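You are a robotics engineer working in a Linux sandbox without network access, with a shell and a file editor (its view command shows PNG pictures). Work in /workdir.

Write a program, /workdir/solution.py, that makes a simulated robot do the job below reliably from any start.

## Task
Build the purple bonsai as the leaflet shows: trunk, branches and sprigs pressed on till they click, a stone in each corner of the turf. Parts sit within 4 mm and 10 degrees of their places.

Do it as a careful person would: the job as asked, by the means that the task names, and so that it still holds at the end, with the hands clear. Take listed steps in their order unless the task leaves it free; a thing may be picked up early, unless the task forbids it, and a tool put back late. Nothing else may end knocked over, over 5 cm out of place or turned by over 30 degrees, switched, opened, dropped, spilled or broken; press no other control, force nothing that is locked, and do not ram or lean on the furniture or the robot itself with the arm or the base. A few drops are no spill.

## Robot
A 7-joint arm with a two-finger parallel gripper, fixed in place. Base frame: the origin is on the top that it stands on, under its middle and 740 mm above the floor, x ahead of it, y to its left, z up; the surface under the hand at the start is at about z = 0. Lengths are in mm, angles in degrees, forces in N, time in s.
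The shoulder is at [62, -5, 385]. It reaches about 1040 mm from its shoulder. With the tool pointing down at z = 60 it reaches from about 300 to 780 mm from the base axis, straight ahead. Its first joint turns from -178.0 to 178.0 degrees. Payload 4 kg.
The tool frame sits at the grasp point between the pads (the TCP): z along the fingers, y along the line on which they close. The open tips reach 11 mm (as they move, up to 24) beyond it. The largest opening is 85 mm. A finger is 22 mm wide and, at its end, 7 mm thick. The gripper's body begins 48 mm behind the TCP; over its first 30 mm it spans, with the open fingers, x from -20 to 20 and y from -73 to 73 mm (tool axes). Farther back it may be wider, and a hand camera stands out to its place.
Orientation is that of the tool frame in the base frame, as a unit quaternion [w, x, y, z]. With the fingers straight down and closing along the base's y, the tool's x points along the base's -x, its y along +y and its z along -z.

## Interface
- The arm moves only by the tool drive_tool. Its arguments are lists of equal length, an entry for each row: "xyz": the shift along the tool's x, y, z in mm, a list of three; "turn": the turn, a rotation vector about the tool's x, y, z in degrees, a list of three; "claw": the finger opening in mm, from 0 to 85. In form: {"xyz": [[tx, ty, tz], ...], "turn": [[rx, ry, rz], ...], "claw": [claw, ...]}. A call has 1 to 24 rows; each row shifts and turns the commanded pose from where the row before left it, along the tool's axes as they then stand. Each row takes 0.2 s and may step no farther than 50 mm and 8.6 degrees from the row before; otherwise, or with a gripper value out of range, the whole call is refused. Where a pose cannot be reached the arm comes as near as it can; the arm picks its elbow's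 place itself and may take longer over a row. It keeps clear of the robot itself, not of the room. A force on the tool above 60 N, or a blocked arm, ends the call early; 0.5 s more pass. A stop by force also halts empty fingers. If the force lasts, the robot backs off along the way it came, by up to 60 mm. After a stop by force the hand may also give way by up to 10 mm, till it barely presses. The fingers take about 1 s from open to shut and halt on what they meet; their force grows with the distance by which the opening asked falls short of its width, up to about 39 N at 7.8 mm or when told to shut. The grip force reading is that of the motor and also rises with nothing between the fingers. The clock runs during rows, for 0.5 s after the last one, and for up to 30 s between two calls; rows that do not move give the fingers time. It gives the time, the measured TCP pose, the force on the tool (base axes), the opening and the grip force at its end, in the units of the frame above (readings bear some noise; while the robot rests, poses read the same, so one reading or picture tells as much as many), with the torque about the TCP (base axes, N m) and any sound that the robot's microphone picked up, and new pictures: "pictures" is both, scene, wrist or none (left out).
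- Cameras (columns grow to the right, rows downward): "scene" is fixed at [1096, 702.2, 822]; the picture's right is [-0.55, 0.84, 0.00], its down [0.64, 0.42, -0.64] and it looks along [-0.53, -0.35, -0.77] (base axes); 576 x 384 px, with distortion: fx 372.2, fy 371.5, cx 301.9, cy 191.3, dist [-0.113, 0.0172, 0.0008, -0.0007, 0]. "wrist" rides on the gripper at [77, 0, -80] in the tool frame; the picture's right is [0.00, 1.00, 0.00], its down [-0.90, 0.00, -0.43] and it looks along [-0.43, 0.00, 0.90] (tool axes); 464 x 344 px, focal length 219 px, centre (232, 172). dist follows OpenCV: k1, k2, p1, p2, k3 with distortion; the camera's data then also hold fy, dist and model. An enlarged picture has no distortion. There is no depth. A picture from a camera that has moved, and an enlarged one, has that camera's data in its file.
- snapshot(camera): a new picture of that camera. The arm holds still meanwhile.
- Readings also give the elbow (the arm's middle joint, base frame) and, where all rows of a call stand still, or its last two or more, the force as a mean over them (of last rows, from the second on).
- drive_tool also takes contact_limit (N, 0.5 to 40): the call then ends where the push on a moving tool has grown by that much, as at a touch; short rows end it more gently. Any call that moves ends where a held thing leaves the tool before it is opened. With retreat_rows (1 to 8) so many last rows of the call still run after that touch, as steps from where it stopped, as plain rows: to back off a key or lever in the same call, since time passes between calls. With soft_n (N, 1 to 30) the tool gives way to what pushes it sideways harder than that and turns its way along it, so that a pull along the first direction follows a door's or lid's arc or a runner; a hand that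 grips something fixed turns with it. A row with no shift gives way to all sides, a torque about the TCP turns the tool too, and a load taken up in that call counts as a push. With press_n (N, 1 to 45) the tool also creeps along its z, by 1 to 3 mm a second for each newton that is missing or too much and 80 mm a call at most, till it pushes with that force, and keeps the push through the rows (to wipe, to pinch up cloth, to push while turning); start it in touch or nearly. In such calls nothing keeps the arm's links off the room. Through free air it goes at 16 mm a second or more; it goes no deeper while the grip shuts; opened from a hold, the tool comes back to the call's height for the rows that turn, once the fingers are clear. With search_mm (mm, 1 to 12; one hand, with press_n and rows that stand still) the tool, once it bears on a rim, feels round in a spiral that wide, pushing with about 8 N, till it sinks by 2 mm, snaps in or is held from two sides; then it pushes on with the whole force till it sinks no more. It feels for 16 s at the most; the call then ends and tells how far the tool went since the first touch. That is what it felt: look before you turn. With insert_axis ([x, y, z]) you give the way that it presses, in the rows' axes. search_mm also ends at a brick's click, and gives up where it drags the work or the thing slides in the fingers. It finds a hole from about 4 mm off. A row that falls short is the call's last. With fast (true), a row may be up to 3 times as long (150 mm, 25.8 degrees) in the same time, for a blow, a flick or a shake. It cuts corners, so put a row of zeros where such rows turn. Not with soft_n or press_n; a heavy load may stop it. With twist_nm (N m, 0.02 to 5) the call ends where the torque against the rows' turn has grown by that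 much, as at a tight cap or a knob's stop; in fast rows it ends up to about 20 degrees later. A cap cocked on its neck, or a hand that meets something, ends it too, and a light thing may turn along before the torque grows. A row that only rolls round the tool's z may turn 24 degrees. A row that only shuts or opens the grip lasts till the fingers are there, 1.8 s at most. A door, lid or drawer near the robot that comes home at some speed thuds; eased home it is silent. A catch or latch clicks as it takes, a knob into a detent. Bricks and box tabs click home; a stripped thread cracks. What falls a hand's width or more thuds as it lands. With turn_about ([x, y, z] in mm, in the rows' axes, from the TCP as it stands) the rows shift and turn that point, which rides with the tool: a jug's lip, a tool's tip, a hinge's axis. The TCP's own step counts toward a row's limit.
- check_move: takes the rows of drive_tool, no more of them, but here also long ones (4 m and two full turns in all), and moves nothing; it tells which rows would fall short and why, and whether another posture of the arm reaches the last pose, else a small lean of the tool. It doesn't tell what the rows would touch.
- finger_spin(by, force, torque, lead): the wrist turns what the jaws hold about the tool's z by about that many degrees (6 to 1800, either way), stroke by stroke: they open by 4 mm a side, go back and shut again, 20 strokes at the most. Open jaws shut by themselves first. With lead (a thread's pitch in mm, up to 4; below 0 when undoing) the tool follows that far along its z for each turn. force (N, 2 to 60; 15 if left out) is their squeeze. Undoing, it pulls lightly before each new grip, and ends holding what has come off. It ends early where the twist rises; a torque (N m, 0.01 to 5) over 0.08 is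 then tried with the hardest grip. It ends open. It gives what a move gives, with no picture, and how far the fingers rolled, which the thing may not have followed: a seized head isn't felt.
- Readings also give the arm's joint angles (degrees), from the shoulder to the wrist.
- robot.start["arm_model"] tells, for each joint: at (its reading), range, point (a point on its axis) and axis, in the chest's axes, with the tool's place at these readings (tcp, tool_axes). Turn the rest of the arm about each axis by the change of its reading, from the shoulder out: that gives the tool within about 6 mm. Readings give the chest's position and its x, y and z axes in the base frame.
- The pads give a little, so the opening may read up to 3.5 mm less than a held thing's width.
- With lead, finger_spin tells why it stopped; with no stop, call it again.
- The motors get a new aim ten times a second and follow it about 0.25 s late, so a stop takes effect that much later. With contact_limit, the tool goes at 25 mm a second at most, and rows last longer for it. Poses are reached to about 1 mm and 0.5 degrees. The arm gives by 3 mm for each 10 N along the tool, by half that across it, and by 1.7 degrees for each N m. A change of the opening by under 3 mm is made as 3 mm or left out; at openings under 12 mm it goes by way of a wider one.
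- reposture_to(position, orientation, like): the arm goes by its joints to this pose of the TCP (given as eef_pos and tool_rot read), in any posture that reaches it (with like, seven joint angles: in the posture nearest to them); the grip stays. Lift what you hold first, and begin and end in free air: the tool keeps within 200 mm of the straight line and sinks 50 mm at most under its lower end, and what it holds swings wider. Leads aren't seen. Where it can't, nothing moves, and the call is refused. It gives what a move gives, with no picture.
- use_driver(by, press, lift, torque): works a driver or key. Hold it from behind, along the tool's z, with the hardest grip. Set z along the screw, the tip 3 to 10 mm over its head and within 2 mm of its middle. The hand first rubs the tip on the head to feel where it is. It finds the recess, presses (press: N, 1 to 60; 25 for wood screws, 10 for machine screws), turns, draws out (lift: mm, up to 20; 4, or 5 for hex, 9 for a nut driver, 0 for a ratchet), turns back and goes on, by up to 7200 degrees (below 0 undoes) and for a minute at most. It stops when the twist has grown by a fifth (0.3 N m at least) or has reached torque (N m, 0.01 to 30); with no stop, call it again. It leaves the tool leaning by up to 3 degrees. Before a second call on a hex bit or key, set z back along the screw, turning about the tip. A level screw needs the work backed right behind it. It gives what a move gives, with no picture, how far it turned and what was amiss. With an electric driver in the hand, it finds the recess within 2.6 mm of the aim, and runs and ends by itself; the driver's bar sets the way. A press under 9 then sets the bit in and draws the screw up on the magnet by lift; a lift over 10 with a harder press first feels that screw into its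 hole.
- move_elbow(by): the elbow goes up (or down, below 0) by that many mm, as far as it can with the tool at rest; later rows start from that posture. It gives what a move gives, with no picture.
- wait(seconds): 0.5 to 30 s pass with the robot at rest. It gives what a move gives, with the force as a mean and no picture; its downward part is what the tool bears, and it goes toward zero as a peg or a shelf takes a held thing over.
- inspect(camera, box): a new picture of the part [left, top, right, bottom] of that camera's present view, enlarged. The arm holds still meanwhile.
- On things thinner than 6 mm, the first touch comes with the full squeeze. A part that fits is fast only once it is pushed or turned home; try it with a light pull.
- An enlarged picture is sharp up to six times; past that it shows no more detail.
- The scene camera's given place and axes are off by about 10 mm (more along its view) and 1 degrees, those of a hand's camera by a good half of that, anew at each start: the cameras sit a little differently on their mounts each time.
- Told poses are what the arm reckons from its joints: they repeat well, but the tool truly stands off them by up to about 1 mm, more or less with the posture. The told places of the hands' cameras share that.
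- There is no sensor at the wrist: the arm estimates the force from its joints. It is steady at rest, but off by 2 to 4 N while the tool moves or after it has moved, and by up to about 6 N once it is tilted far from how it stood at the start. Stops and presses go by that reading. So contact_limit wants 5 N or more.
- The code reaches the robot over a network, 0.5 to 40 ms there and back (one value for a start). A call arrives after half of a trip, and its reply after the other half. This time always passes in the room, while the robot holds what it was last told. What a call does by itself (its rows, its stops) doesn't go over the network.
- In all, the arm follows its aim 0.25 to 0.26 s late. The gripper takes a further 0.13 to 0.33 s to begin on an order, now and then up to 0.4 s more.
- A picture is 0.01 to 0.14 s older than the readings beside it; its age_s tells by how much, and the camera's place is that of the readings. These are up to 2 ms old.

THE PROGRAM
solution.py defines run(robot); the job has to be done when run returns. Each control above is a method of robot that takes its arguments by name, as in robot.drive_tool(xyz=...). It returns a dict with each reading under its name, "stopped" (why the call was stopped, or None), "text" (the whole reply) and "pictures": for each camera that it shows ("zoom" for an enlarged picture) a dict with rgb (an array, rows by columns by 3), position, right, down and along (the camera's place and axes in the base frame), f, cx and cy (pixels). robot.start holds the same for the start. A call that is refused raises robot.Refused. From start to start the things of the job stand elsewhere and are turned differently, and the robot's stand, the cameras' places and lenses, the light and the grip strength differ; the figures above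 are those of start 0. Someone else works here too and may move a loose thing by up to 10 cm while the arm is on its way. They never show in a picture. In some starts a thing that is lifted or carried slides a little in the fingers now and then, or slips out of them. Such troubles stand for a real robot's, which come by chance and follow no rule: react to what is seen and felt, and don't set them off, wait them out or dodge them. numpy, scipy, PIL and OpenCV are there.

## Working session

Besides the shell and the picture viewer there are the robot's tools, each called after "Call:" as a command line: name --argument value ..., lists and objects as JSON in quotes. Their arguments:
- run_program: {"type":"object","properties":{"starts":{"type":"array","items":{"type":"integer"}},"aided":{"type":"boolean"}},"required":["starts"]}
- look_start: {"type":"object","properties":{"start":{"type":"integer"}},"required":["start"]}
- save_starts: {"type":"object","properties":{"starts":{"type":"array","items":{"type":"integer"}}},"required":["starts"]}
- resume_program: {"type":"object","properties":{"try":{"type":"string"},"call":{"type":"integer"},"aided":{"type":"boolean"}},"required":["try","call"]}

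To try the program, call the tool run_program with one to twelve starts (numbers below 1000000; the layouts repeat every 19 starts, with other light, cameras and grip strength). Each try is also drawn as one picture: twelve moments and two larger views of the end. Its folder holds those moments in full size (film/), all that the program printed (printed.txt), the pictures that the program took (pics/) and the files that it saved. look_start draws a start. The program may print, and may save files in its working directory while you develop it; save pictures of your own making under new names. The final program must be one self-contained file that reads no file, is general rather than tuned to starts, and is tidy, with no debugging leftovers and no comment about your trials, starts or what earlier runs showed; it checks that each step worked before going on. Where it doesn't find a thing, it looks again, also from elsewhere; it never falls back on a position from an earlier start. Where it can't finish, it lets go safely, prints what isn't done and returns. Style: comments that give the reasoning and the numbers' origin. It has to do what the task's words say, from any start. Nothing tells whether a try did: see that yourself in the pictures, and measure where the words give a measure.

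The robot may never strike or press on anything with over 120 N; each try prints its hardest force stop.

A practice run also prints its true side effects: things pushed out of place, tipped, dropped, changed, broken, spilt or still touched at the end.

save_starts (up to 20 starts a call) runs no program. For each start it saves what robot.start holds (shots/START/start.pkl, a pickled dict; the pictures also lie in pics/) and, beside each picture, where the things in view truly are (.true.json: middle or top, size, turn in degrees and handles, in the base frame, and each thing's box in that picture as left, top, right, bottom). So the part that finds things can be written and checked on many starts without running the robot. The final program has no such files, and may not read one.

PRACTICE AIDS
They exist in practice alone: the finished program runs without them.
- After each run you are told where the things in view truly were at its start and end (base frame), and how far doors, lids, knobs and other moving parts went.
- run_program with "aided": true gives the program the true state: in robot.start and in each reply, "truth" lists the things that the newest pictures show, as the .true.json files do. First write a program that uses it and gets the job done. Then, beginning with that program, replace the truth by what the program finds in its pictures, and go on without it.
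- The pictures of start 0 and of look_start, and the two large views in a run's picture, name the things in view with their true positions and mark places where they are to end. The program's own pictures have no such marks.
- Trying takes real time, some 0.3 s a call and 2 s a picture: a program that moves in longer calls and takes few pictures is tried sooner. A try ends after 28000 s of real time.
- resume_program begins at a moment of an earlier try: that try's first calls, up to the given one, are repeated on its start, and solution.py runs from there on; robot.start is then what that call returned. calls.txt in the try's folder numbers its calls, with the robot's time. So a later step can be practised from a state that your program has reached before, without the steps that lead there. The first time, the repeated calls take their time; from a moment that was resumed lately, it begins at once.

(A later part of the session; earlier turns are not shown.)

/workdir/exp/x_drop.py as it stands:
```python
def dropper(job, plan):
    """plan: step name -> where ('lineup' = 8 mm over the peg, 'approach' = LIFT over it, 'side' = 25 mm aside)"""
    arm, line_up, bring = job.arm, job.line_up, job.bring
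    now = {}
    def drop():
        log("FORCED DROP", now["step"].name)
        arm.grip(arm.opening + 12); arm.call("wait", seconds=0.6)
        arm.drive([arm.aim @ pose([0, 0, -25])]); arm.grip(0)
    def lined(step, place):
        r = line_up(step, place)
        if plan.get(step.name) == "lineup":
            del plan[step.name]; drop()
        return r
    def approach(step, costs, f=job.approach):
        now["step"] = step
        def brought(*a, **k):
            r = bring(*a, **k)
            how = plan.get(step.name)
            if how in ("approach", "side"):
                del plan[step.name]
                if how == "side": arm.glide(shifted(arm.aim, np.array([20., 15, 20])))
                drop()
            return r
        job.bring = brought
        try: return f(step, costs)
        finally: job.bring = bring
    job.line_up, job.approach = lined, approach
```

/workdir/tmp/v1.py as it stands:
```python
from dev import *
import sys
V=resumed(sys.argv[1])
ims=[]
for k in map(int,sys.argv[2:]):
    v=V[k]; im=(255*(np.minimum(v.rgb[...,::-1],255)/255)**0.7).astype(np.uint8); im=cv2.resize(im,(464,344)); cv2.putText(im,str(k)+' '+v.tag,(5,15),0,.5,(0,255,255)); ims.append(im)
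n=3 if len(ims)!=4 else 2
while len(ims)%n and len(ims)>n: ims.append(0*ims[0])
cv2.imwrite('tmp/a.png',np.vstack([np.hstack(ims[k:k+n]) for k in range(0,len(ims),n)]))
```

```bash
cd /workdir; for s in 2 11; do echo "--- $s"; grep "TROUBLE\|FORCED\|=====\|follow planter\| check " runs/043_start$s/log.txt | cut -c1-190; done
```

```text
--- 2
  90 ===== stone 1
 141 check [-0.7 -0.3  0.2] [ 0.1  0.1 -0.6] match 0.83 0.62 presence 1.17 base [ 0.  -0.2 -0.2]
 141 ===== stone 2
 186 check [ 0.1 -0.5  0.4] [0.  0.  1.1] match 0.78 0.83 presence 1.07 base [-0.4  0.1 -0.3]
 186 ===== stone 3
 223 check [-0.8  0.2  0.3] [0.  0.  0.4] match 0.84 0.71 presence 1.12 base [-0.  -0.2 -0.2]
 223 ===== stone 4
 269 check [ 0.4 -0.6  0.4] [0.1 0.  4.2] match 0.78 0.63 presence 0.98 base [-0.1  0.6 -0.3]
 269 ===== trunk
 351 FORCED DROP trunk
 372 check [-0.5 -0.   0.8] [0.  0.  0.1] match 0.11 0.79 presence -0.49 base [-0.4  0.1  0. ]
 377 check [-0.4  0.6  2.2] [-0.1 -0.1  0.2] match 0.11 0.83 presence -0.53 base [-0.3  0.2  0.1]
 382 check [0.  0.1 0.4] [-0.1 -0.4 -0.5] match 0.11 0.84 presence -0.52 base [-0.2 -0.   0.1]
 382 TROUBLE the trunk is not in its place
 477 check [ 0.1 -0.   0.1] [ 0.1 -0.2 -0.6] match 0.49 0.94 presence 0.99 base [ 0.4  0.2 -0.1]
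 478 ===== long branch
 563 FORCED DROP long branch
 579 check [-0.6 -0.2 -0.8] [ 0.4  0.  -0.3] match 0.13 0.59 presence -0.01 base [-1.1 -0.5 -0. ]
 587 check [-0.9 -0.7  0.6] [ 0.4 -0.1 -0.7] match 0.11 0.59 presence -0.18 base [-1.  -0.7 -0.1]
 599 check [-1.1 -0.8  0.9] [ 0.7 -0.1 -0.9] match 0.10 0.62 presence -0.25 base [-0.9 -0.7 -0.1]
 599 TROUBLE the long branch is not in its place
 713 check [-0.2  0.3  0.4] [-0.3  0.4 -0.4] match 0.66 0.59 presence 0.93 base [-0.8 -0.4 -0. ]
 714 ===== short branch
 757 TROUBLE the arm was stopped on its way (the held thing left the tool; the commanded pose is now the measured one)
 823 FORCED DROP short branch
 827 TROUBLE the short branch has slipped out of the fingers
 983 check [ 0.4 -0.1 -0. ] [ 0.1  0.1 -0.4] match 0.65 0.71 presence 0.97 base [ 0.9  0.5 -0.2]
 984 ===== forked branch
1152 check [-0.4  0.3  0.4] [ 0.  -0.  -0.1] match 0.59 0.70 presence 0.96 base [-0.5  0.  -0.1]
1153 ===== sprig 1 on the forked branch
1192 FORCED DROP sprig 1 on the forked branch
1211 check [-0.1 -0.2  0. ] [-0.  -0.  -0.1] match 0.00 0.68 presence 0.32 base [-0.1 -0.2 -0.1]
1214 check [ 0.2  0.  -1.9] [-0.1  0.1 -0.1] match 1.00 0.68 presence 0.59 base [ 0.1 -0.2  0.1]
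1245 check [-0.2  0.2 -0.1] [ 0.  -0.  -0.1] match 0.00 0.68 presence 0.34 base [-0.2  0.2  0.1]
1252 check [-0.1  0.2 -0.2] [-0. -0. -0.] match 0.00 0.66 presence 0.40 base [-0.1  0.2  0.2]
1263 check [-0.1  0.1 -1.9] [ 0.   0.  -0.1] match 1.00 0.66 presence 0.56 base [-0.   0.2  0.3]
1263 TROUBLE the sprig 1 on the forked branch does not click
1293 check [-0.1 -0.1  0. ] [-0. -0. -0.] match 0.00 0.68 presence 0.29 base [-0.1 -0.2 -0. ]
1300 check [-0.1 -0.  -0.7] [-0.  0. -0.] match 0.00 0.66 presence 0.47 base [-0.2 -0.1 -0. ]
1312 check [-0.1  0.  -1.9] [ 0.  0. -0.] match 0.95 0.65 presence 0.56 base [-0.1 -0.  -0. ]
1312 TROUBLE the sprig 1 on the forked branch does not click
1342 check [ 0.  -0.2 -0.1] [-0.  -0.  -0.1] match 0.00 0.68 presence 0.29 base [-0.  -0.2  0.1]
1350 check [ 0.1 -0.1 -0.2] [-0.  -0.  -0.1] match 0.00 0.67 presence 0.38 base [ 0.1 -0.2  0.1]
1361 check [ 0.1 -0.  -1.8] [ 0.  -0.  -0.1] match 1.00 0.66 presence 0.58 base [ 0.1 -0.   0.2]
1361 TROUBLE the sprig 1 on the forked branch does not click
1390 check [ 0.5  0.3 -0.3] [-0.  -0.  -0.1] match 0.00 0.67 presence 0.37 base [0.4 0.3 0.1]
1398 check [ 0.4  0.3 -0.5] [-0.  -0.  -0.1] match 1.00 0.66 presence 0.44 base [0.3 0.2 0. ]
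1398 TROUBLE the sprig 1 on the forked branch does not click
1429 check [0.4 0.2 0. ] [ 0.  -0.  -0.2] match 0.00 0.70 presence 0.17 base [ 0.   0.1 -0. ]
1436 check [ 0.4 -0.  -1.5] [ 0.2 -0.1 -0.2] match 0.94 0.69 presence 0.41 base [0.2 0.3 0.1]
1436 TROUBLE the sprig 1 on the forked branch does not click
1468 check [ 0.1  0.2 -0.1] [ 0.  -0.  -0.1] match 0.00 0.69 presence 0.31 base [-0.   0.2  0.1]
1475 check [ 0.1  0.2 -0.8] [-0.  -0.  -0.1] match 1.00 0.67 presence 0.44 base [-0.1  0.1  0. ]
1475 TROUBLE the sprig 1 on the forked branch does not click
1475 ===== sprig 2 on the forked branch
1525 ===== sprig 3 on the forked branch
--- 11
  93 ===== stone 1
 147 check [-1.5 -0.   0.1] [ 0.  -0.  -0.2] match 0.92 0.60 presence 1.19 base [ 0.2 -0.1 -0.1]
 147 ===== stone 2
 184 check [-0.6 -0.8  0.2] [ 0.  -0.   0.8] match 0.86 0.71 presence 1.19 base [ 0.3  0.2 -0.3]
 184 ===== stone 3
 232 check [-0.1 -0.1  0.3] [0.  0.  2.5] match 0.64 0.68 presence 1.20 base [ 0.4  0.2 -0.3]
 232 ===== stone 4
 251 TROUBLE no way to carry the stone there
 320 check [-0.8  0.9 -0.1] [-0.  -0.  -0.5] match 0.87 0.76 presence 1.19 base [-1.   1.4  0.1]
 320 ===== trunk
 356 FORCED DROP trunk
 360 TROUBLE the trunk has slipped out of the fingers
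 447 check [ 0.3 -0.1  0. ] [-0.1 -0.   1.2] match 0.61 0.78 presence 0.91 base [ 0.1  0.7 -0. ]
 448 ===== long branch
 522 FORCED DROP long branch
 524 TROUBLE the long branch has slipped out of the fingers
 629 check [-0.2  0.6  0.5] [ 0.1 -0.1 -0.1] match 0.71 0.56 presence 0.94 base [ 0.3 -0.3 -0.1]
 630 ===== short branch
 753 check [ 0.2 -0.8  0.5] [ 0.4 -0.3  1. ] match 0.64 0.67 presence 1.00 base [0.1 0.3 0. ]
 753 ===== forked branch
 786 TROUBLE the arm was stopped on its way (the held thing left the tool; the commanded pose is now the measured one)
 922 FORCED DROP forked branch
 943 check [-0.5  1.   3.1] [-0.5  0.2 -0.5] match 0.05 0.66 presence -0.59 base [-0.9 -0.1 -0.1]
 947 check [-0.8  1.   2.2] [-0.8  0.5  0.3] match 0.07 0.65 presence -0.62 base [-1.  -0.1 -0.1]
 950 check [-1.2  1.   1.7] [-0.1  1.1  1.4] match 0.10 0.66 presence -0.48 base [-0.9 -0.2 -0.1]
 950 TROUBLE the forked branch is not in its place
1000 TROUBLE the forked branch is not where it was
1000 TROUBLE no forked branch is to be found
1037 follow planter [(array([488.8, 188.7,   1.2]), np.float64(0.5517751479289941)), (array([489.4, 191. ,   0.2]), np.float64(0.5453869047619048))]
1189 check [-0.2  0.2  0.4] [ 0.4 -0.5  0.5] match 0.64 0.67 presence 0.95 base [-0.4  0.6 -0.2]
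1190 ===== sprig 1 on the forked branch
1239 ===== sprig 2 on the forked branch
1270 FORCED DROP sprig 2 on the forked branch
1274 TROUBLE the sprig has slipped out of the fingers
1328 TROUBLE the arm did not arrive
1397 TROUBLE the arm did not arrive
1453 follow planter [(array([488.5, 188.7,   1. ]), np.float64(0.18446601941747573))]
1470 follow planter [(array([488.6, 189.2,   0.9]), np.float64(0.08755472170106317)), (array([511.2, 158.9,   0.2]), np.float64(0.642219387755102))]
1483 TROUBLE a straight move fell short (None)
1541 TROUBLE a straight move fell short (None)
1587 follow planter [(array([512.5, 158.4,   0.2]), np.float64(0.17232375979112272)), (array([523.3, 148.8,  -0. ]), np.float64(0.6946386946386947))]
1591 TROUBLE the arm was stopped on its way (the held thing left the tool; the commanded pose is now the measured one)
1591 ===== sprig 3 on the forked branch
1650 follow planter [(array([522.3, 148.7,   0. ]), np.float64(0.5907120743034056)), (array([522.2, 148.7,   0. ]), np.float64(0.5855466337245213))]
```

```bash
cd /workdir && awk '$1>=1185 && $1<=1246' runs/043_start2/log.txt | grep -v "reposture_to\|  dq\|route\|wait " | sed 's/joints allow[^|]*//; s/insert_axis[^}]*//' | cut -c1-190; grep -n "snap" runs/043_start2/log.txt | cut -c1-60
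```

```text
1189 picture 176 held f497
1189    in hand tries 1 score 0.92
1189 in hand [-0.1  0.3  0.6] [-0.4 -0.8  0. ] match 0.93 40
1190 drive_tool {} -> t1571 [550.8, 115.7, 289.1] F[-1.7, -2.6, 1.7] w32.5 
1191 picture 177 lineup f847
1191 picture 178 lineup f2775
1192    registered 0.68 498
1192    registered 0.59 54
1192 line up: held [-0.5 -0.3 -0.2] [ 0.  -1.2 -1.4] match 0.97 [67] target [-0.6  0.4 -1.1] match 0.87 [76] doubt (1.5, 0.6) pic 177
1192 FORCED DROP sprig 1 on the forked branch
1193 drive_tool {} -> t1573 [550.8, 115.7, 289.3] F[-1.6, -2.7, 1.7] w45.2 
1195 drive_tool {} -> t1574 [560.5, 101.2, 306.8] F[-2.1, -1.1, -0.7] w45.2 
1195 drive_tool {} -> t1576 [561.0, 101.5, 307.1] F[-1.7, -1.4, -1.5] w0.0 
1196 aimed [0. 0. 0.]
1199 drive_tool {} -> t1579 [554.1, 110.8, 294.7] F[2.1, -10.9, 18.5] w0.0 | heard: snap
1202 drive_tool {} -> t1582 [554.2, 110.6, 294.7] F[-2.0, -3.1, 2.2] w47.3 
1203 drive_tool {} -> t1584 [550.1, 116.8, 336.5] F[-3.0, -1.6, -1.2] w47.3 
1203 drive_tool {} -> t1586 [550.1, 116.8, 336.1] F[-2.6, -2.2, -0.3] w0.0 
1204 drive_tool {} -> t1588 [550.1, 116.8, 336.2] F[-2.6, -2.3, -0.3] w29.9 
1206 picture 179 after f462
1211 picture 180 after f462
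1211 check [-0.1 -0.2  0. ] [-0.  -0.  -0.1] match 0.00 0.68 presence 0.32 base [-0.1 -0.2 -0.1]
1214 picture 181 after f463
1214 check [ 0.2  0.  -1.9] [-0.1  0.1 -0.1] match 1.00 0.68 presence 0.59 base [ 0.1 -0.2  0.1]
1214 STATE set9 t 1605.1
1215 presses [1.  1.  1.1 1.1] 72
1215 drive_tool {} -> t1607 [469.8, 213.2, 347.6] F[0.1, -4.4, 0.3] w0.0 
1219 drive_tool {} -> t1613 [542.6, 127.4, 314.3] F[-0.8, -3.1, 0.4] w0.0 
1220 drive_tool {'contact_limit': 10} -> t1615 [542.6, 127.6, 299.0] F[-1.4, -2.0, 1.2] w0.0 
1221 drive_tool {'press_n': 8, '} -> t1616 [542.7, 127.3, 293.5] F[-1.5, -3.4, 5.6] w0.0 
1221 pressed 8 6.5 [0. 0. 0.]
1223 drive_tool {'press_n': 14, '} -> t1617 [542.9, 127.1, 293.3] F[-3.1, -2.7, 14.6] w0.0 
1223 pressed 14 6.3 [-0.  -0.5  0. ]
1225 drive_tool {'press_n': 20, '} -> t1619 [542.9, 127.1, 293.2] F[-3.3, -3.8, 19.5] w0.0 
1225 pressed 20 6.2 [-0.6 -0.7  0. ]
1227 drive_tool {'press_n': 27, '} -> t1620 [542.9, 126.9, 293.1] F[-4.6, -3.3, 27.4] w0.0 
1227 pressed 27 6.1 [-1.2 -1.3  0. ]
1229 drive_tool {'press_n': 35, '} -> t1621 [543.0, 125.8, 292.8] F[-7.3, -5.2, 35.6] w0.0 
1229 pressed 35 5.8 [-2.3 -1.7  0. ]
1231 drive_tool {'press_n': 45, '} -> t1622 [542.8, 123.3, 292.1] F[-8.2, -6.2, 45.8] w0.0 
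1231 pressed 45 5.1 [-4.2 -2.8  0. ]
1232 drive_tool {} -> t1623 [542.3, 124.5, 293.2] F[-5.8, -7.1, 23.6] w0.0 
1234 drive_tool {} -> t1624 [542.4, 124.8, 293.4] F[-2.9, -6.5, 9.4] w0.0 
1235 drive_tool {} -> t1625 [542.7, 125.3, 293.6] F[-2.3, -6.5, 4.1] w0.0 
1236 drive_tool {} -> t1627 [542.3, 127.0, 361.2] F[-1.5, -1.9, -0.8] w0.0 
1241 picture 182 after f462
1245 picture 183 after f462
1245 check [-0.2  0.2 -0.1] [ 0.  -0.  -0.1] match 0.00 0.68 presence 0.34 base [-0.2  0.2  0.1]
779: 463 drive_tool {'press_n': 22, 'insert_axis': [0.693615
1151: 699 drive_tool {'press_n': 22, 'insert_axis': [0.27168
1526: 969 drive_tool {'press_n': 14, 'insert_axis': [0.00193
1771:1140 drive_tool {'press_n': 22, 'insert_axis': [-0.2598
1871:1199 drive_tool {} -> t1579 [554.1, 110.8, 294.7] F[2.1
2327:1520 drive_tool {'press_n': 11, 'insert_axis': [0.66771
2432:1596 drive_tool {'press_n': 13, 'insert_axis': [0.70280
```

```bash
cd /workdir && awk '$1>=1268 && $1<=1490' runs/043_start11/log.txt | grep -v "  dq\|wait " | sed 's/joints allow[^|]*//; s/insert_axis[^}]*//' | cut -c1-200 | grep -v "reposture_to.*w[0-9.]* *$" 
```

```text
1270 FORCED DROP sprig 2 on the forked branch
1271 drive_tool {} -> t1605 [558.4, 195.3, 325.1] F[-1.5, -0.6, 1.7] w43.9 
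1273 drive_tool {} -> t1607 [545.2, 208.5, 342.4] F[0.0, -0.2, 1.3] w43.9 
1274 drive_tool {} -> t1608 [546.0, 207.8, 342.2] F[-1.5, -0.4, 2.7] w0.0 
1274 TROUBLE the sprig has slipped out of the fingers
1274 STATE trouble7 t 1609.0
1275 drive_tool {} -> t1610 [546.0, 207.8, 342.2] F[-1.5, -0.3, 2.6] w29.9 
1275 route 2 miss 0.0 [-10.  72. -26.  26.  -5. 105.  47.] False
1280 picture 194 search f273
1280 route 2 miss 0.0 [ 22.  18.  -0. 115.   2.  30. -84.] False
1288 picture 195 search f273
1288 route 1 miss 0.0 [32. 42.  0. 68. 10. 74. -3.] False
1292 picture 196 search f274
1292 stock [] 9
1293 ranks [22.6  1.9 35.   1.6 35.   1.8  3.7]
1293 route 2 miss 0.0 [ 35.  54.   0.  73. -20.  70.   2.] False
1296 picture 197 locate f426
1296 route 1 miss 0.0 [53. 51.  0. 73.  5. 64. 91.] False
1300 picture 198 locate f426
1300 stock [('sprig', 385, 396, 21, 90)] 9
1300 located match 0.76 50
1300 pick 39 seat 648 both 24 best 1.6
1301 drive_tool {} -> t1650 [403.4, 417.7, 166.2] F[-1.1, -1.1, 0.9] w56.2 
1301 route 1 miss 0.0 [ 51.  48.   0.  97.  -3.  34. -34.] False
1306 grip 134 cost 1.6 width 42.0 z in part [-0.9 -0.5 -0. ] at [ 7.3  4.2 43. ] z [-0.  0. -1.]
1307 picture 199 before f593
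1307 sharpened 0.2 0.4 match 0.73 100
1308 drive_tool {} -> t1660 [369.9, 390.6, 67.3] F[0.8, -1.9, 2.4] w56.2 
1310 drive_tool {'contact_limit': 7} -> t1663 [370.0, 391.8, 28.9] F[0.6, -1.3, 2.0] w56.2 
1311 drive_tool {} -> t1665 [370.0, 392.0, 30.4] F[-0.2, -1.4, 5.4] w32.4 
1315 drive_tool {'contact_limit': 25} -> t1668 [369.8, 391.3, 68.6] F[-0.5, -1.1, 0.6] w32.4 
1316 picture 200 held f369
1316    in hand tries 1 score 0.92
1316 in hand [-1.7  0.8 -1.7] [150.2   1.2  -1.7] match 0.93 44
1316 STATE held9 t 1669.5
1317 picture 201 watch f1289
1317 watch [-1.  -0.6 -0. ] 0.0 match 0.55 718
1317 bring [4.2 6.6 inf inf] 70 0.8918782869974773
1318 route 2 miss 0.0 [55. 62.  0. 94. 81. 96. 25.] True
1326 reposture_to {} -> t1677 [564.1, 192.9, 324.6] F[-3.1, 1.3, 36.4] w31.3 heard: snap
1328 TROUBLE the arm did not arrive
1328 STATE trouble8 t 1678.3
1331 drive_tool {'contact_limit': 15} -> t1680 [562.6, 191.4, 331.4] F[0.6, -1.6, 0.7] w31.3 
1331 bring [40.9 41.  41.  41. ] 354 False
1337 route 3 miss 0.0 [ 16.  54. -35. 110.  57.  35.  62.] True
1353 drive_tool {'contact_limit': 6} -> t1698 [402.0, 264.7, 29.5] F[-1.0, -0.1, 5.2] w31.3 
1354 laid down at [-0.1  0.2 -1. ] [367.  285.6  21.5] [ 0.9 -0.5  0. ] tilt 90
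1356 drive_tool {} -> t1700 [401.8, 264.9, 28.3] F[0.3, 0.6, 0.8] w47.5 
1357 drive_tool {} -> t1702 [399.6, 265.6, 98.7] F[0.3, -1.6, 0.4] w47.5 
1358 drive_tool {} -> t1704 [399.6, 265.6, 98.5] F[0.3, -1.6, 0.3] w0.0 
1360 drive_tool {} -> t1706 [399.6, 265.6, 98.5] F[0.3, -1.6, 0.4] w29.9 
1360 ranks [22.5  1.8 35.  35.   1.9  3.5  5.8]
1360 route 1 miss 0.0 [ 27.  43.   0. 103. -28.  49.  82.] False
1364 picture 202 locate f425
1364 route 1 miss 0.0 [72. 43.  0. 99. 27. 52. 82.] False
1367 picture 203 locate f426
1368 stock [('sprig', 326, 331, 21, 90), ('sprig', 274, 376, 32, 180)] 9
1368 located match 0.83 53
1368 pick 40 seat 648 both 25 best 1.8
1370 drive_tool {} -> t1721 [298.5, 372.8, 160.2] F[1.3, -2.9, -0.1] w56.2 
1370 route 1 miss 0.0 [ 32.  49.   4. 104. -36.  45.  94.] False
1372 grip 162 cost 1.8 width 42.0 z in part [-0.  -1.  -0.3] at [ 0.  16.2 47.3] z [-0.3  0.2 -0.9]
1373 picture 204 before f634
1373 sharpened 0.1 0.1 match 0.88 103
1374 drive_tool {} -> t1728 [345.0, 302.7, 71.6] F[-0.3, -1.2, 0.8] w56.2 
1376 drive_tool {'contact_limit': 7} -> t1730 [332.6, 311.6, 37.0] F[0.4, -1.3, 1.4] w56.2 
1378 drive_tool {} -> t1733 [332.8, 311.6, 38.0] F[-1.0, 0.3, 4.4] w31.0 
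1381 drive_tool {'contact_limit': 25} -> t1736 [333.3, 311.4, 77.2] F[-0.4, -1.1, 0.0] w31.0 
1383 picture 205 held f412
1383    in hand tries 1 score 0.99
1383 in hand [ 0.2  0.4 -0.5] [87.2  0.6 22.4] match 1.00 45
1383 STATE held9 t 1737.5
1383 picture 206 watch f1289
1383 watch [-0.7 -0.4 -0. ] 0.0 match 0.56 731
1384 bring [0.6 0.6 0.8 0.9] 2 0.00897979736328125
1384 route 2 miss 0.0 [ 55.  44.  -0. 117.  94.  74.  19.] True
1397 TROUBLE the arm did not arrive
1397 STATE trouble9 t 1749.1
1401 drive_tool {'contact_limit': 15} -> t1751 [554.4, 190.9, 337.5] F[2.1, -2.7, 1.0] w31.7 
1401 bring [40.9 41.  41.8 41.8] 108 False
1401 route 3 miss 0.0 [ 1. 66. -0. 59.  1. 41. -2.] True
1418 drive_tool {'contact_limit': 6} -> t1764 [779.0, 15.7, 40.3] F[-2.6, -0.3, 5.6] w31.3 
1419 laid down at [ 0.9 -0.1  1.3] [825.6  14.8  21.5] [-1.  0.  0.] tilt 90
1421 drive_tool {} -> t1766 [779.2, 15.6, 40.2] F[0.4, -0.4, 1.1] w46.8 
1422 drive_tool {} -> t1769 [761.3, 16.1, 105.3] F[0.9, -1.5, 1.2] w46.8 
1423 drive_tool {} -> t1770 [761.3, 16.0, 105.3] F[0.9, -1.6, 1.1] w0.0 
1425 drive_tool {} -> t1773 [761.3, 16.0, 105.2] F[0.9, -1.5, 1.1] w29.9 
1426 ranks [22.7 35.   2.   3.8  6.1 35.   5.3]
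1426 route 2 miss 0.0 [ 79.  61.   0.  64. -13.  87.  -5.] False
1431 picture 207 locate f426
1431 route 1 miss 0.0 [  63.   61.    0.   75.  -30.   78. -103.] False
1436 picture 208 locate f426
1437 stock [('sprig', -2, 391, 21, 90), ('sprig', 71, 426, 21, 90)] 9
1437 located match 0.47 57
1437 pick 16 seat 648 both 6 best 2.4
1438 drive_tool {} -> t1791 [126.0, 458.1, 132.3] F[-2.4, 0.0, 0.0] w56.2 
1438 route 1 miss 0.0 [ 81.  55. -33.  96.  45.  59. -84.] False
1441 grip 114 cost 2.4 width 42.0 z in part [-0. -1. -0.] at [ 0.  14.5 43. ] z [ 0.2 -0.2 -1. ]
1442 picture 209 before f614
1442 sharpened 0.6 4.8 match 0.67 108
1443 drive_tool {} -> t1798 [50.9, 420.0, 71.2] F[1.0, 0.2, 1.2] w56.2 
1445 drive_tool {'contact_limit': 7} -> t1801 [60.4, 414.3, 34.6] F[-1.2, -0.6, 1.2] w56.2 
1446 drive_tool {} -> t1802 [60.0, 414.1, 35.3] F[-1.0, -0.1, 2.7] w31.0 
1449 drive_tool {'contact_limit': 25} -> t1806 [59.9, 414.1, 74.4] F[0.4, -0.5, 0.4] w31.0 
1451 picture 210 held f387
1451    in hand tries 1 score 0.98
1451 in hand [-0.3  1.  -0.6] [90.   0.5 -0.6] match 1.00 44
1451 STATE held9 t 1806.6
1452 picture 211 watch f1289
1452 watch [-0.2 -0.4 -0. ] 0.4 match 0.11 727
1452 picture 212 watch f716
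1453 follow planter [(array([488.5, 188.7,   1. ]), np.float64(0.18446601941747573))]
1453 route 1 miss 0.0 [  79.   34.    0.  112.   50.   66. -149.] True
1459 picture 213 watch f347
1460 route 1 miss 0.0 [ 54.  39.   0.  76.  26.  83. -29.] True
1469 picture 214 watch f347
1470 follow planter [(array([488.6, 189.2,   0.9]), np.float64(0.08755472170106317)), (array([511.2, 158.9,   0.2]), np.float64(0.642219387755102))]
1471 picture 215 tune f1287
1471 tune scene [ 0.2 -2.2 -3. ] match 0.53 731
1471 bring [2.2 2.3 5.5 6.1] 69 0.5533404350280762
1471 route 1 miss 0.0 [ 54.  58.  -0. 108.  94.  90.  15.] True
1480 picture 216 held f388
1480    in hand tries 1 score 0.79
1480 in hand [0.2 0.2 0.2] [-0.  -0.3 -0. ] match 0.80 44
1482 drive_tool {} -> t1831 [577.5, 187.5, 300.5] F[-0.9, -3.0, 25.5] w31.3 
1483 TROUBLE a straight move fell short (None)
1483 STATE trouble10 t 1831.9
1487 drive_tool {'contact_limit': 15} -> t1834 [575.2, 189.5, 309.8] F[-3.9, -1.6, 1.2] w31.3 
1487 bring [41.2 41.3 41.3 41.7] 324 False
1487 route 2 miss 0.0 [ 41.  52.  -0.  94.  -0.  35. -41.] True
```

```bash
cd /workdir && python tmp/v1.py 043_start11 194 195 196 201 206 211; grep -h "TROUBLE" runs/03[2-8]_*/log.txt runs/04[0-2]*/log.txt | sed 's/^ *[0-9]* //' | cut -c1-75 | sort | uniq -c | sort -rn | head -30
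```

```text
     19 TROUBLE no sprig is to be found
     11 TROUBLE the stone is out of reach
     10 TROUBLE the sprig is out of reach
     10 TROUBLE the arm was stopped on its way (the held thing left the tool; the c
      9 TROUBLE the sprig is not to be made out in the fingers
      9 TROUBLE matmul: Input operand 1 has a mismatch in its core dimension 0, wit
      8 TROUBLE the sprig does not come to lie in a useful way
      7 TROUBLE the sprig is not where it was
      6 TROUBLE no short branch is to be found
      5 TROUBLE the stone 1 is not in its place
      5 TROUBLE the sprig has been moved
      5 TROUBLE the long branch does not click
      5 TROUBLE the fingers did not get round the sprig
      3 TROUBLE the stone 2 is not in its place
      2 TROUBLE the trunk has slipped out of the fingers
      2 TROUBLE the stone 4 is not in its place
      2 TROUBLE the sprig 1 on the trunk is not in its place
      2 TROUBLE the short branch is not where it was
      2 TROUBLE the short branch has slipped out of the fingers
      2 TROUBLE the planter could not be measured
      2 TROUBLE the long branch cannot be reached from above
      2 TROUBLE no way to carry the long branch there
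      2 TROUBLE no place to look from
      1 TROUBLE the stone has been moved
      1 TROUBLE the sprig has slipped out of the fingers
      1 TROUBLE the sprig 3 on the forked branch is not in its place
      1 TROUBLE the sprig 2 on the forked branch does not go on
      1 TROUBLE the sprig 1 on the trunk does not click
      1 TROUBLE the sprig 1 on the short branch is not in its place
      1 TROUBLE the long branch is not in its place
```

View /workdir/tmp/a.png

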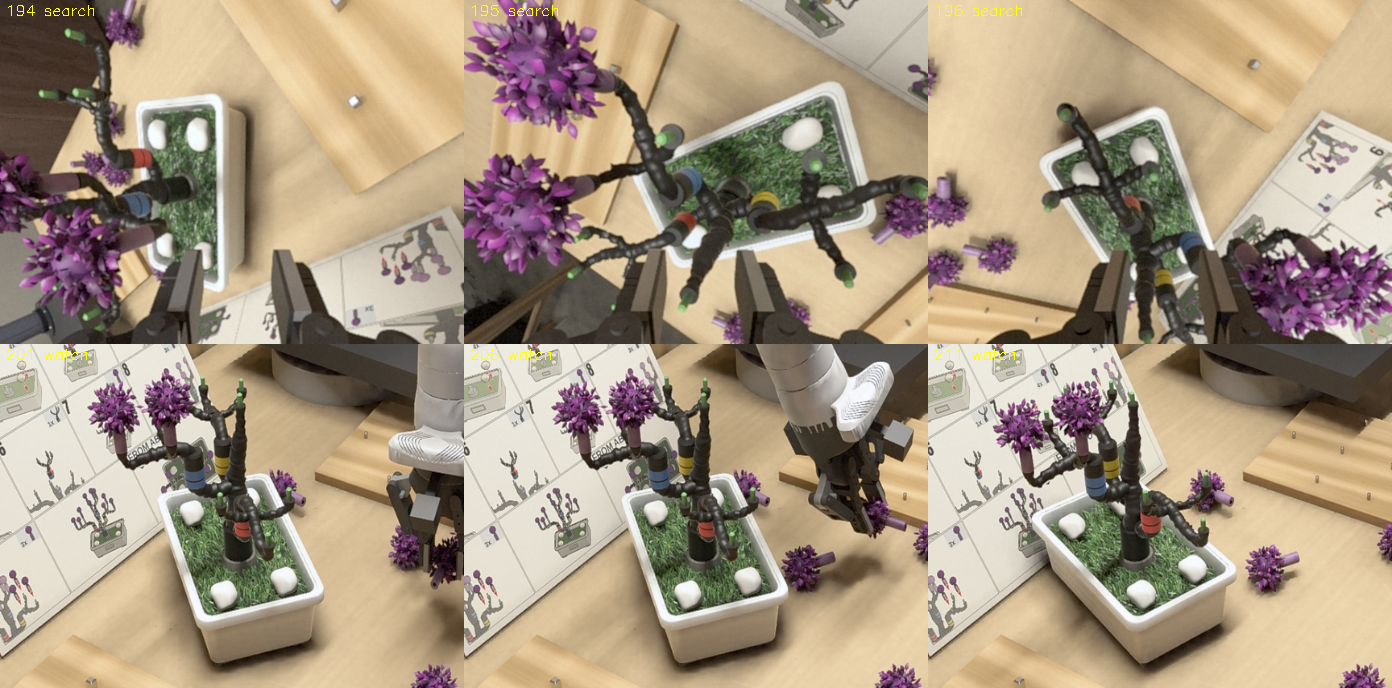

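```bash
cd /workdir && for r in runs/03[4-8]_* runs/040_* runs/043_*; do echo -n "$(basename $r):$(grep -o 'heard: .*' $r/log.txt | grep -o 'snap\|click' | wc -l) "; done; echo; grep -h -o 'heard: [a-z ,]*' runs/03[4-8]_*/log.txt | sort | uniq -c; grep -n "class Trouble" -A12 src/00_head.py; grep -n "class Part" -A45 src/40_parts.py; cat tmp/ed.py
```

```text
034_start25:14 034_start37:12 034_start46:14 034_start49:14 034_start51:10 034_start52:14 035_start51:3 036_start51:1 037_start53:10 037_start56:14 037_start61:14 037_start67:14 037_start70:13 037_start73:14 038_start62:14 038_start72:14 038_start76:14 038_start78:14 038_start79:14 038_start89:14 040_start101:14 040_start120:14 043_start11:7 043_start2:7 
    210 heard: snap
     35 heard: snap 
      5 heard: thud 
      1 heard: thud, thud
252:class Part(Body):
253-    def __init__(self, kind, at, play=(4, 4, 4, 6, 6, 6)):
254-        super().__init__(kind.shape, at, play, pivot=kind.middle)
255-        self.kind, self.views = kind, []
256-        self.tried, self.failures = [], 0  # the grips that have failed on it, and how often it has as a whole
257-
258-    @property
259-    def on_peg(self):
260-        """Whether it stands upright on a board."""
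261-        return self.kind is not STONE and self.pose[2, 2] > 0.99 and abs(self.pose[2, 3] - BOARD_TOP) < 5
262-
263-    @property
264-    def middle(self):
265-        return apply(self.pose, self.kind.middle)
266-
267-    def is_at(self, other):
268-        """Whether two finds of a kind must be one and the same thing. A sprig's stem may have been mistaken."""
269-        heart = CROWN if self.kind is SPRIG else self.kind.middle
270-        return norm(apply(self.pose - other.pose, heart)) < 25
271-
272-    @property
273-    def balls(self):
274-        return placed_balls(self.pose, self.kind.balls)
275-
276-
def sub(path, old, new, count=1):
    path=[p for p in __import__('glob').glob('/workdir/src/'+path+'*')][0] if path[0].isdigit() else path
    s=open(path).read(); assert s.count(old)>=1, (path, old); assert count==0 or s.count(old)==1,(path,'twice',old); open(path,'w').write(s.replace(old,new))
def between(path, first, last, new):
    path=[p for p in __import__('glob').glob('/workdir/src/'+path+'*')][0] if path[0].isdigit() else path
    s=open(path).read(); a=s.index(first); b=s.index(last,a) if last else len(s); open(path,'w').write(s[:a]+new+s[b:])
```

```bash
cd /workdir && grep "TROUBLE" runs/037_start70/log.txt runs/037_start53/log.txt | cut -c1-150; cat runs/037_start70/printed.txt; grep -n "class Trouble" -A12 src/*.py
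```

```text
runs/037_start70/log.txt: 227 TROUBLE the stone 2 is not in its place
runs/037_start70/log.txt: 414 TROUBLE the trunk has slipped out of the fingers
runs/037_start70/log.txt:1556 TROUBLE the sprig does not come to lie in a useful way
runs/037_start70/log.txt:1778 TROUBLE the sprig does not come to lie in a useful way
runs/037_start70/log.txt:2016 TROUBLE the sprig does not come to lie in a useful way
runs/037_start70/log.txt:2239 TROUBLE the sprig does not come to lie in a useful way
runs/037_start70/log.txt:2467 TROUBLE the sprig does not come to lie in a useful way
runs/037_start70/log.txt:2661 TROUBLE the sprig does not come to lie in a useful way
runs/037_start70/log.txt:3176 TROUBLE the sprig does not come to lie in a useful way
runs/037_start70/log.txt:3425 TROUBLE the sprig does not come to lie in a useful way
runs/037_start53/log.txt: 669 TROUBLE the short branch is not where it was
runs/037_start53/log.txt: 669 TROUBLE no short branch is to be found
runs/037_start53/log.txt: 755 TROUBLE no short branch is to be found
runs/037_start53/log.txt: 805 TROUBLE no short branch is to be found
runs/037_start53/log.txt: 872 TROUBLE no short branch is to be found
runs/037_start53/log.txt: 965 TROUBLE no short branch is to be found
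runs/037_start53/log.txt:1194 TROUBLE the arm was stopped on its way (the held thing left the tool; the commanded pose is now the measured one)
runs/037_start53/log.txt:1571 TROUBLE the sprig has been moved
runs/037_start53/log.txt:1987 TROUBLE no short branch is to be found
runs/037_start53/log.txt:2094 TROUBLE the short branch is not where it was
Stopped: the sprig does not come to lie in a useful way
1 left, 10 mishaps
src/50_plan.py:3:class Trouble(Exception):
src/50_plan.py-4-    """A step did not work as planned."""
src/50_plan.py-5-
src/50_plan.py-6-
src/50_plan.py-7-class NoWay(Trouble):
src/50_plan.py-8-    """There is no way to a place, or the robot would not go it."""
src/50_plan.py-9-
src/50_plan.py-10-
src/50_plan.py-11-def faces(corners):
src/50_plan.py-12-    """The planes (outward normal, offset) of a convex block."""
src/50_plan.py-13-    return np.unique(ConvexHull(corners).equations.round(4), axis=0).astype(np.float32)
src/50_plan.py-14-
src/50_plan.py-15-
```

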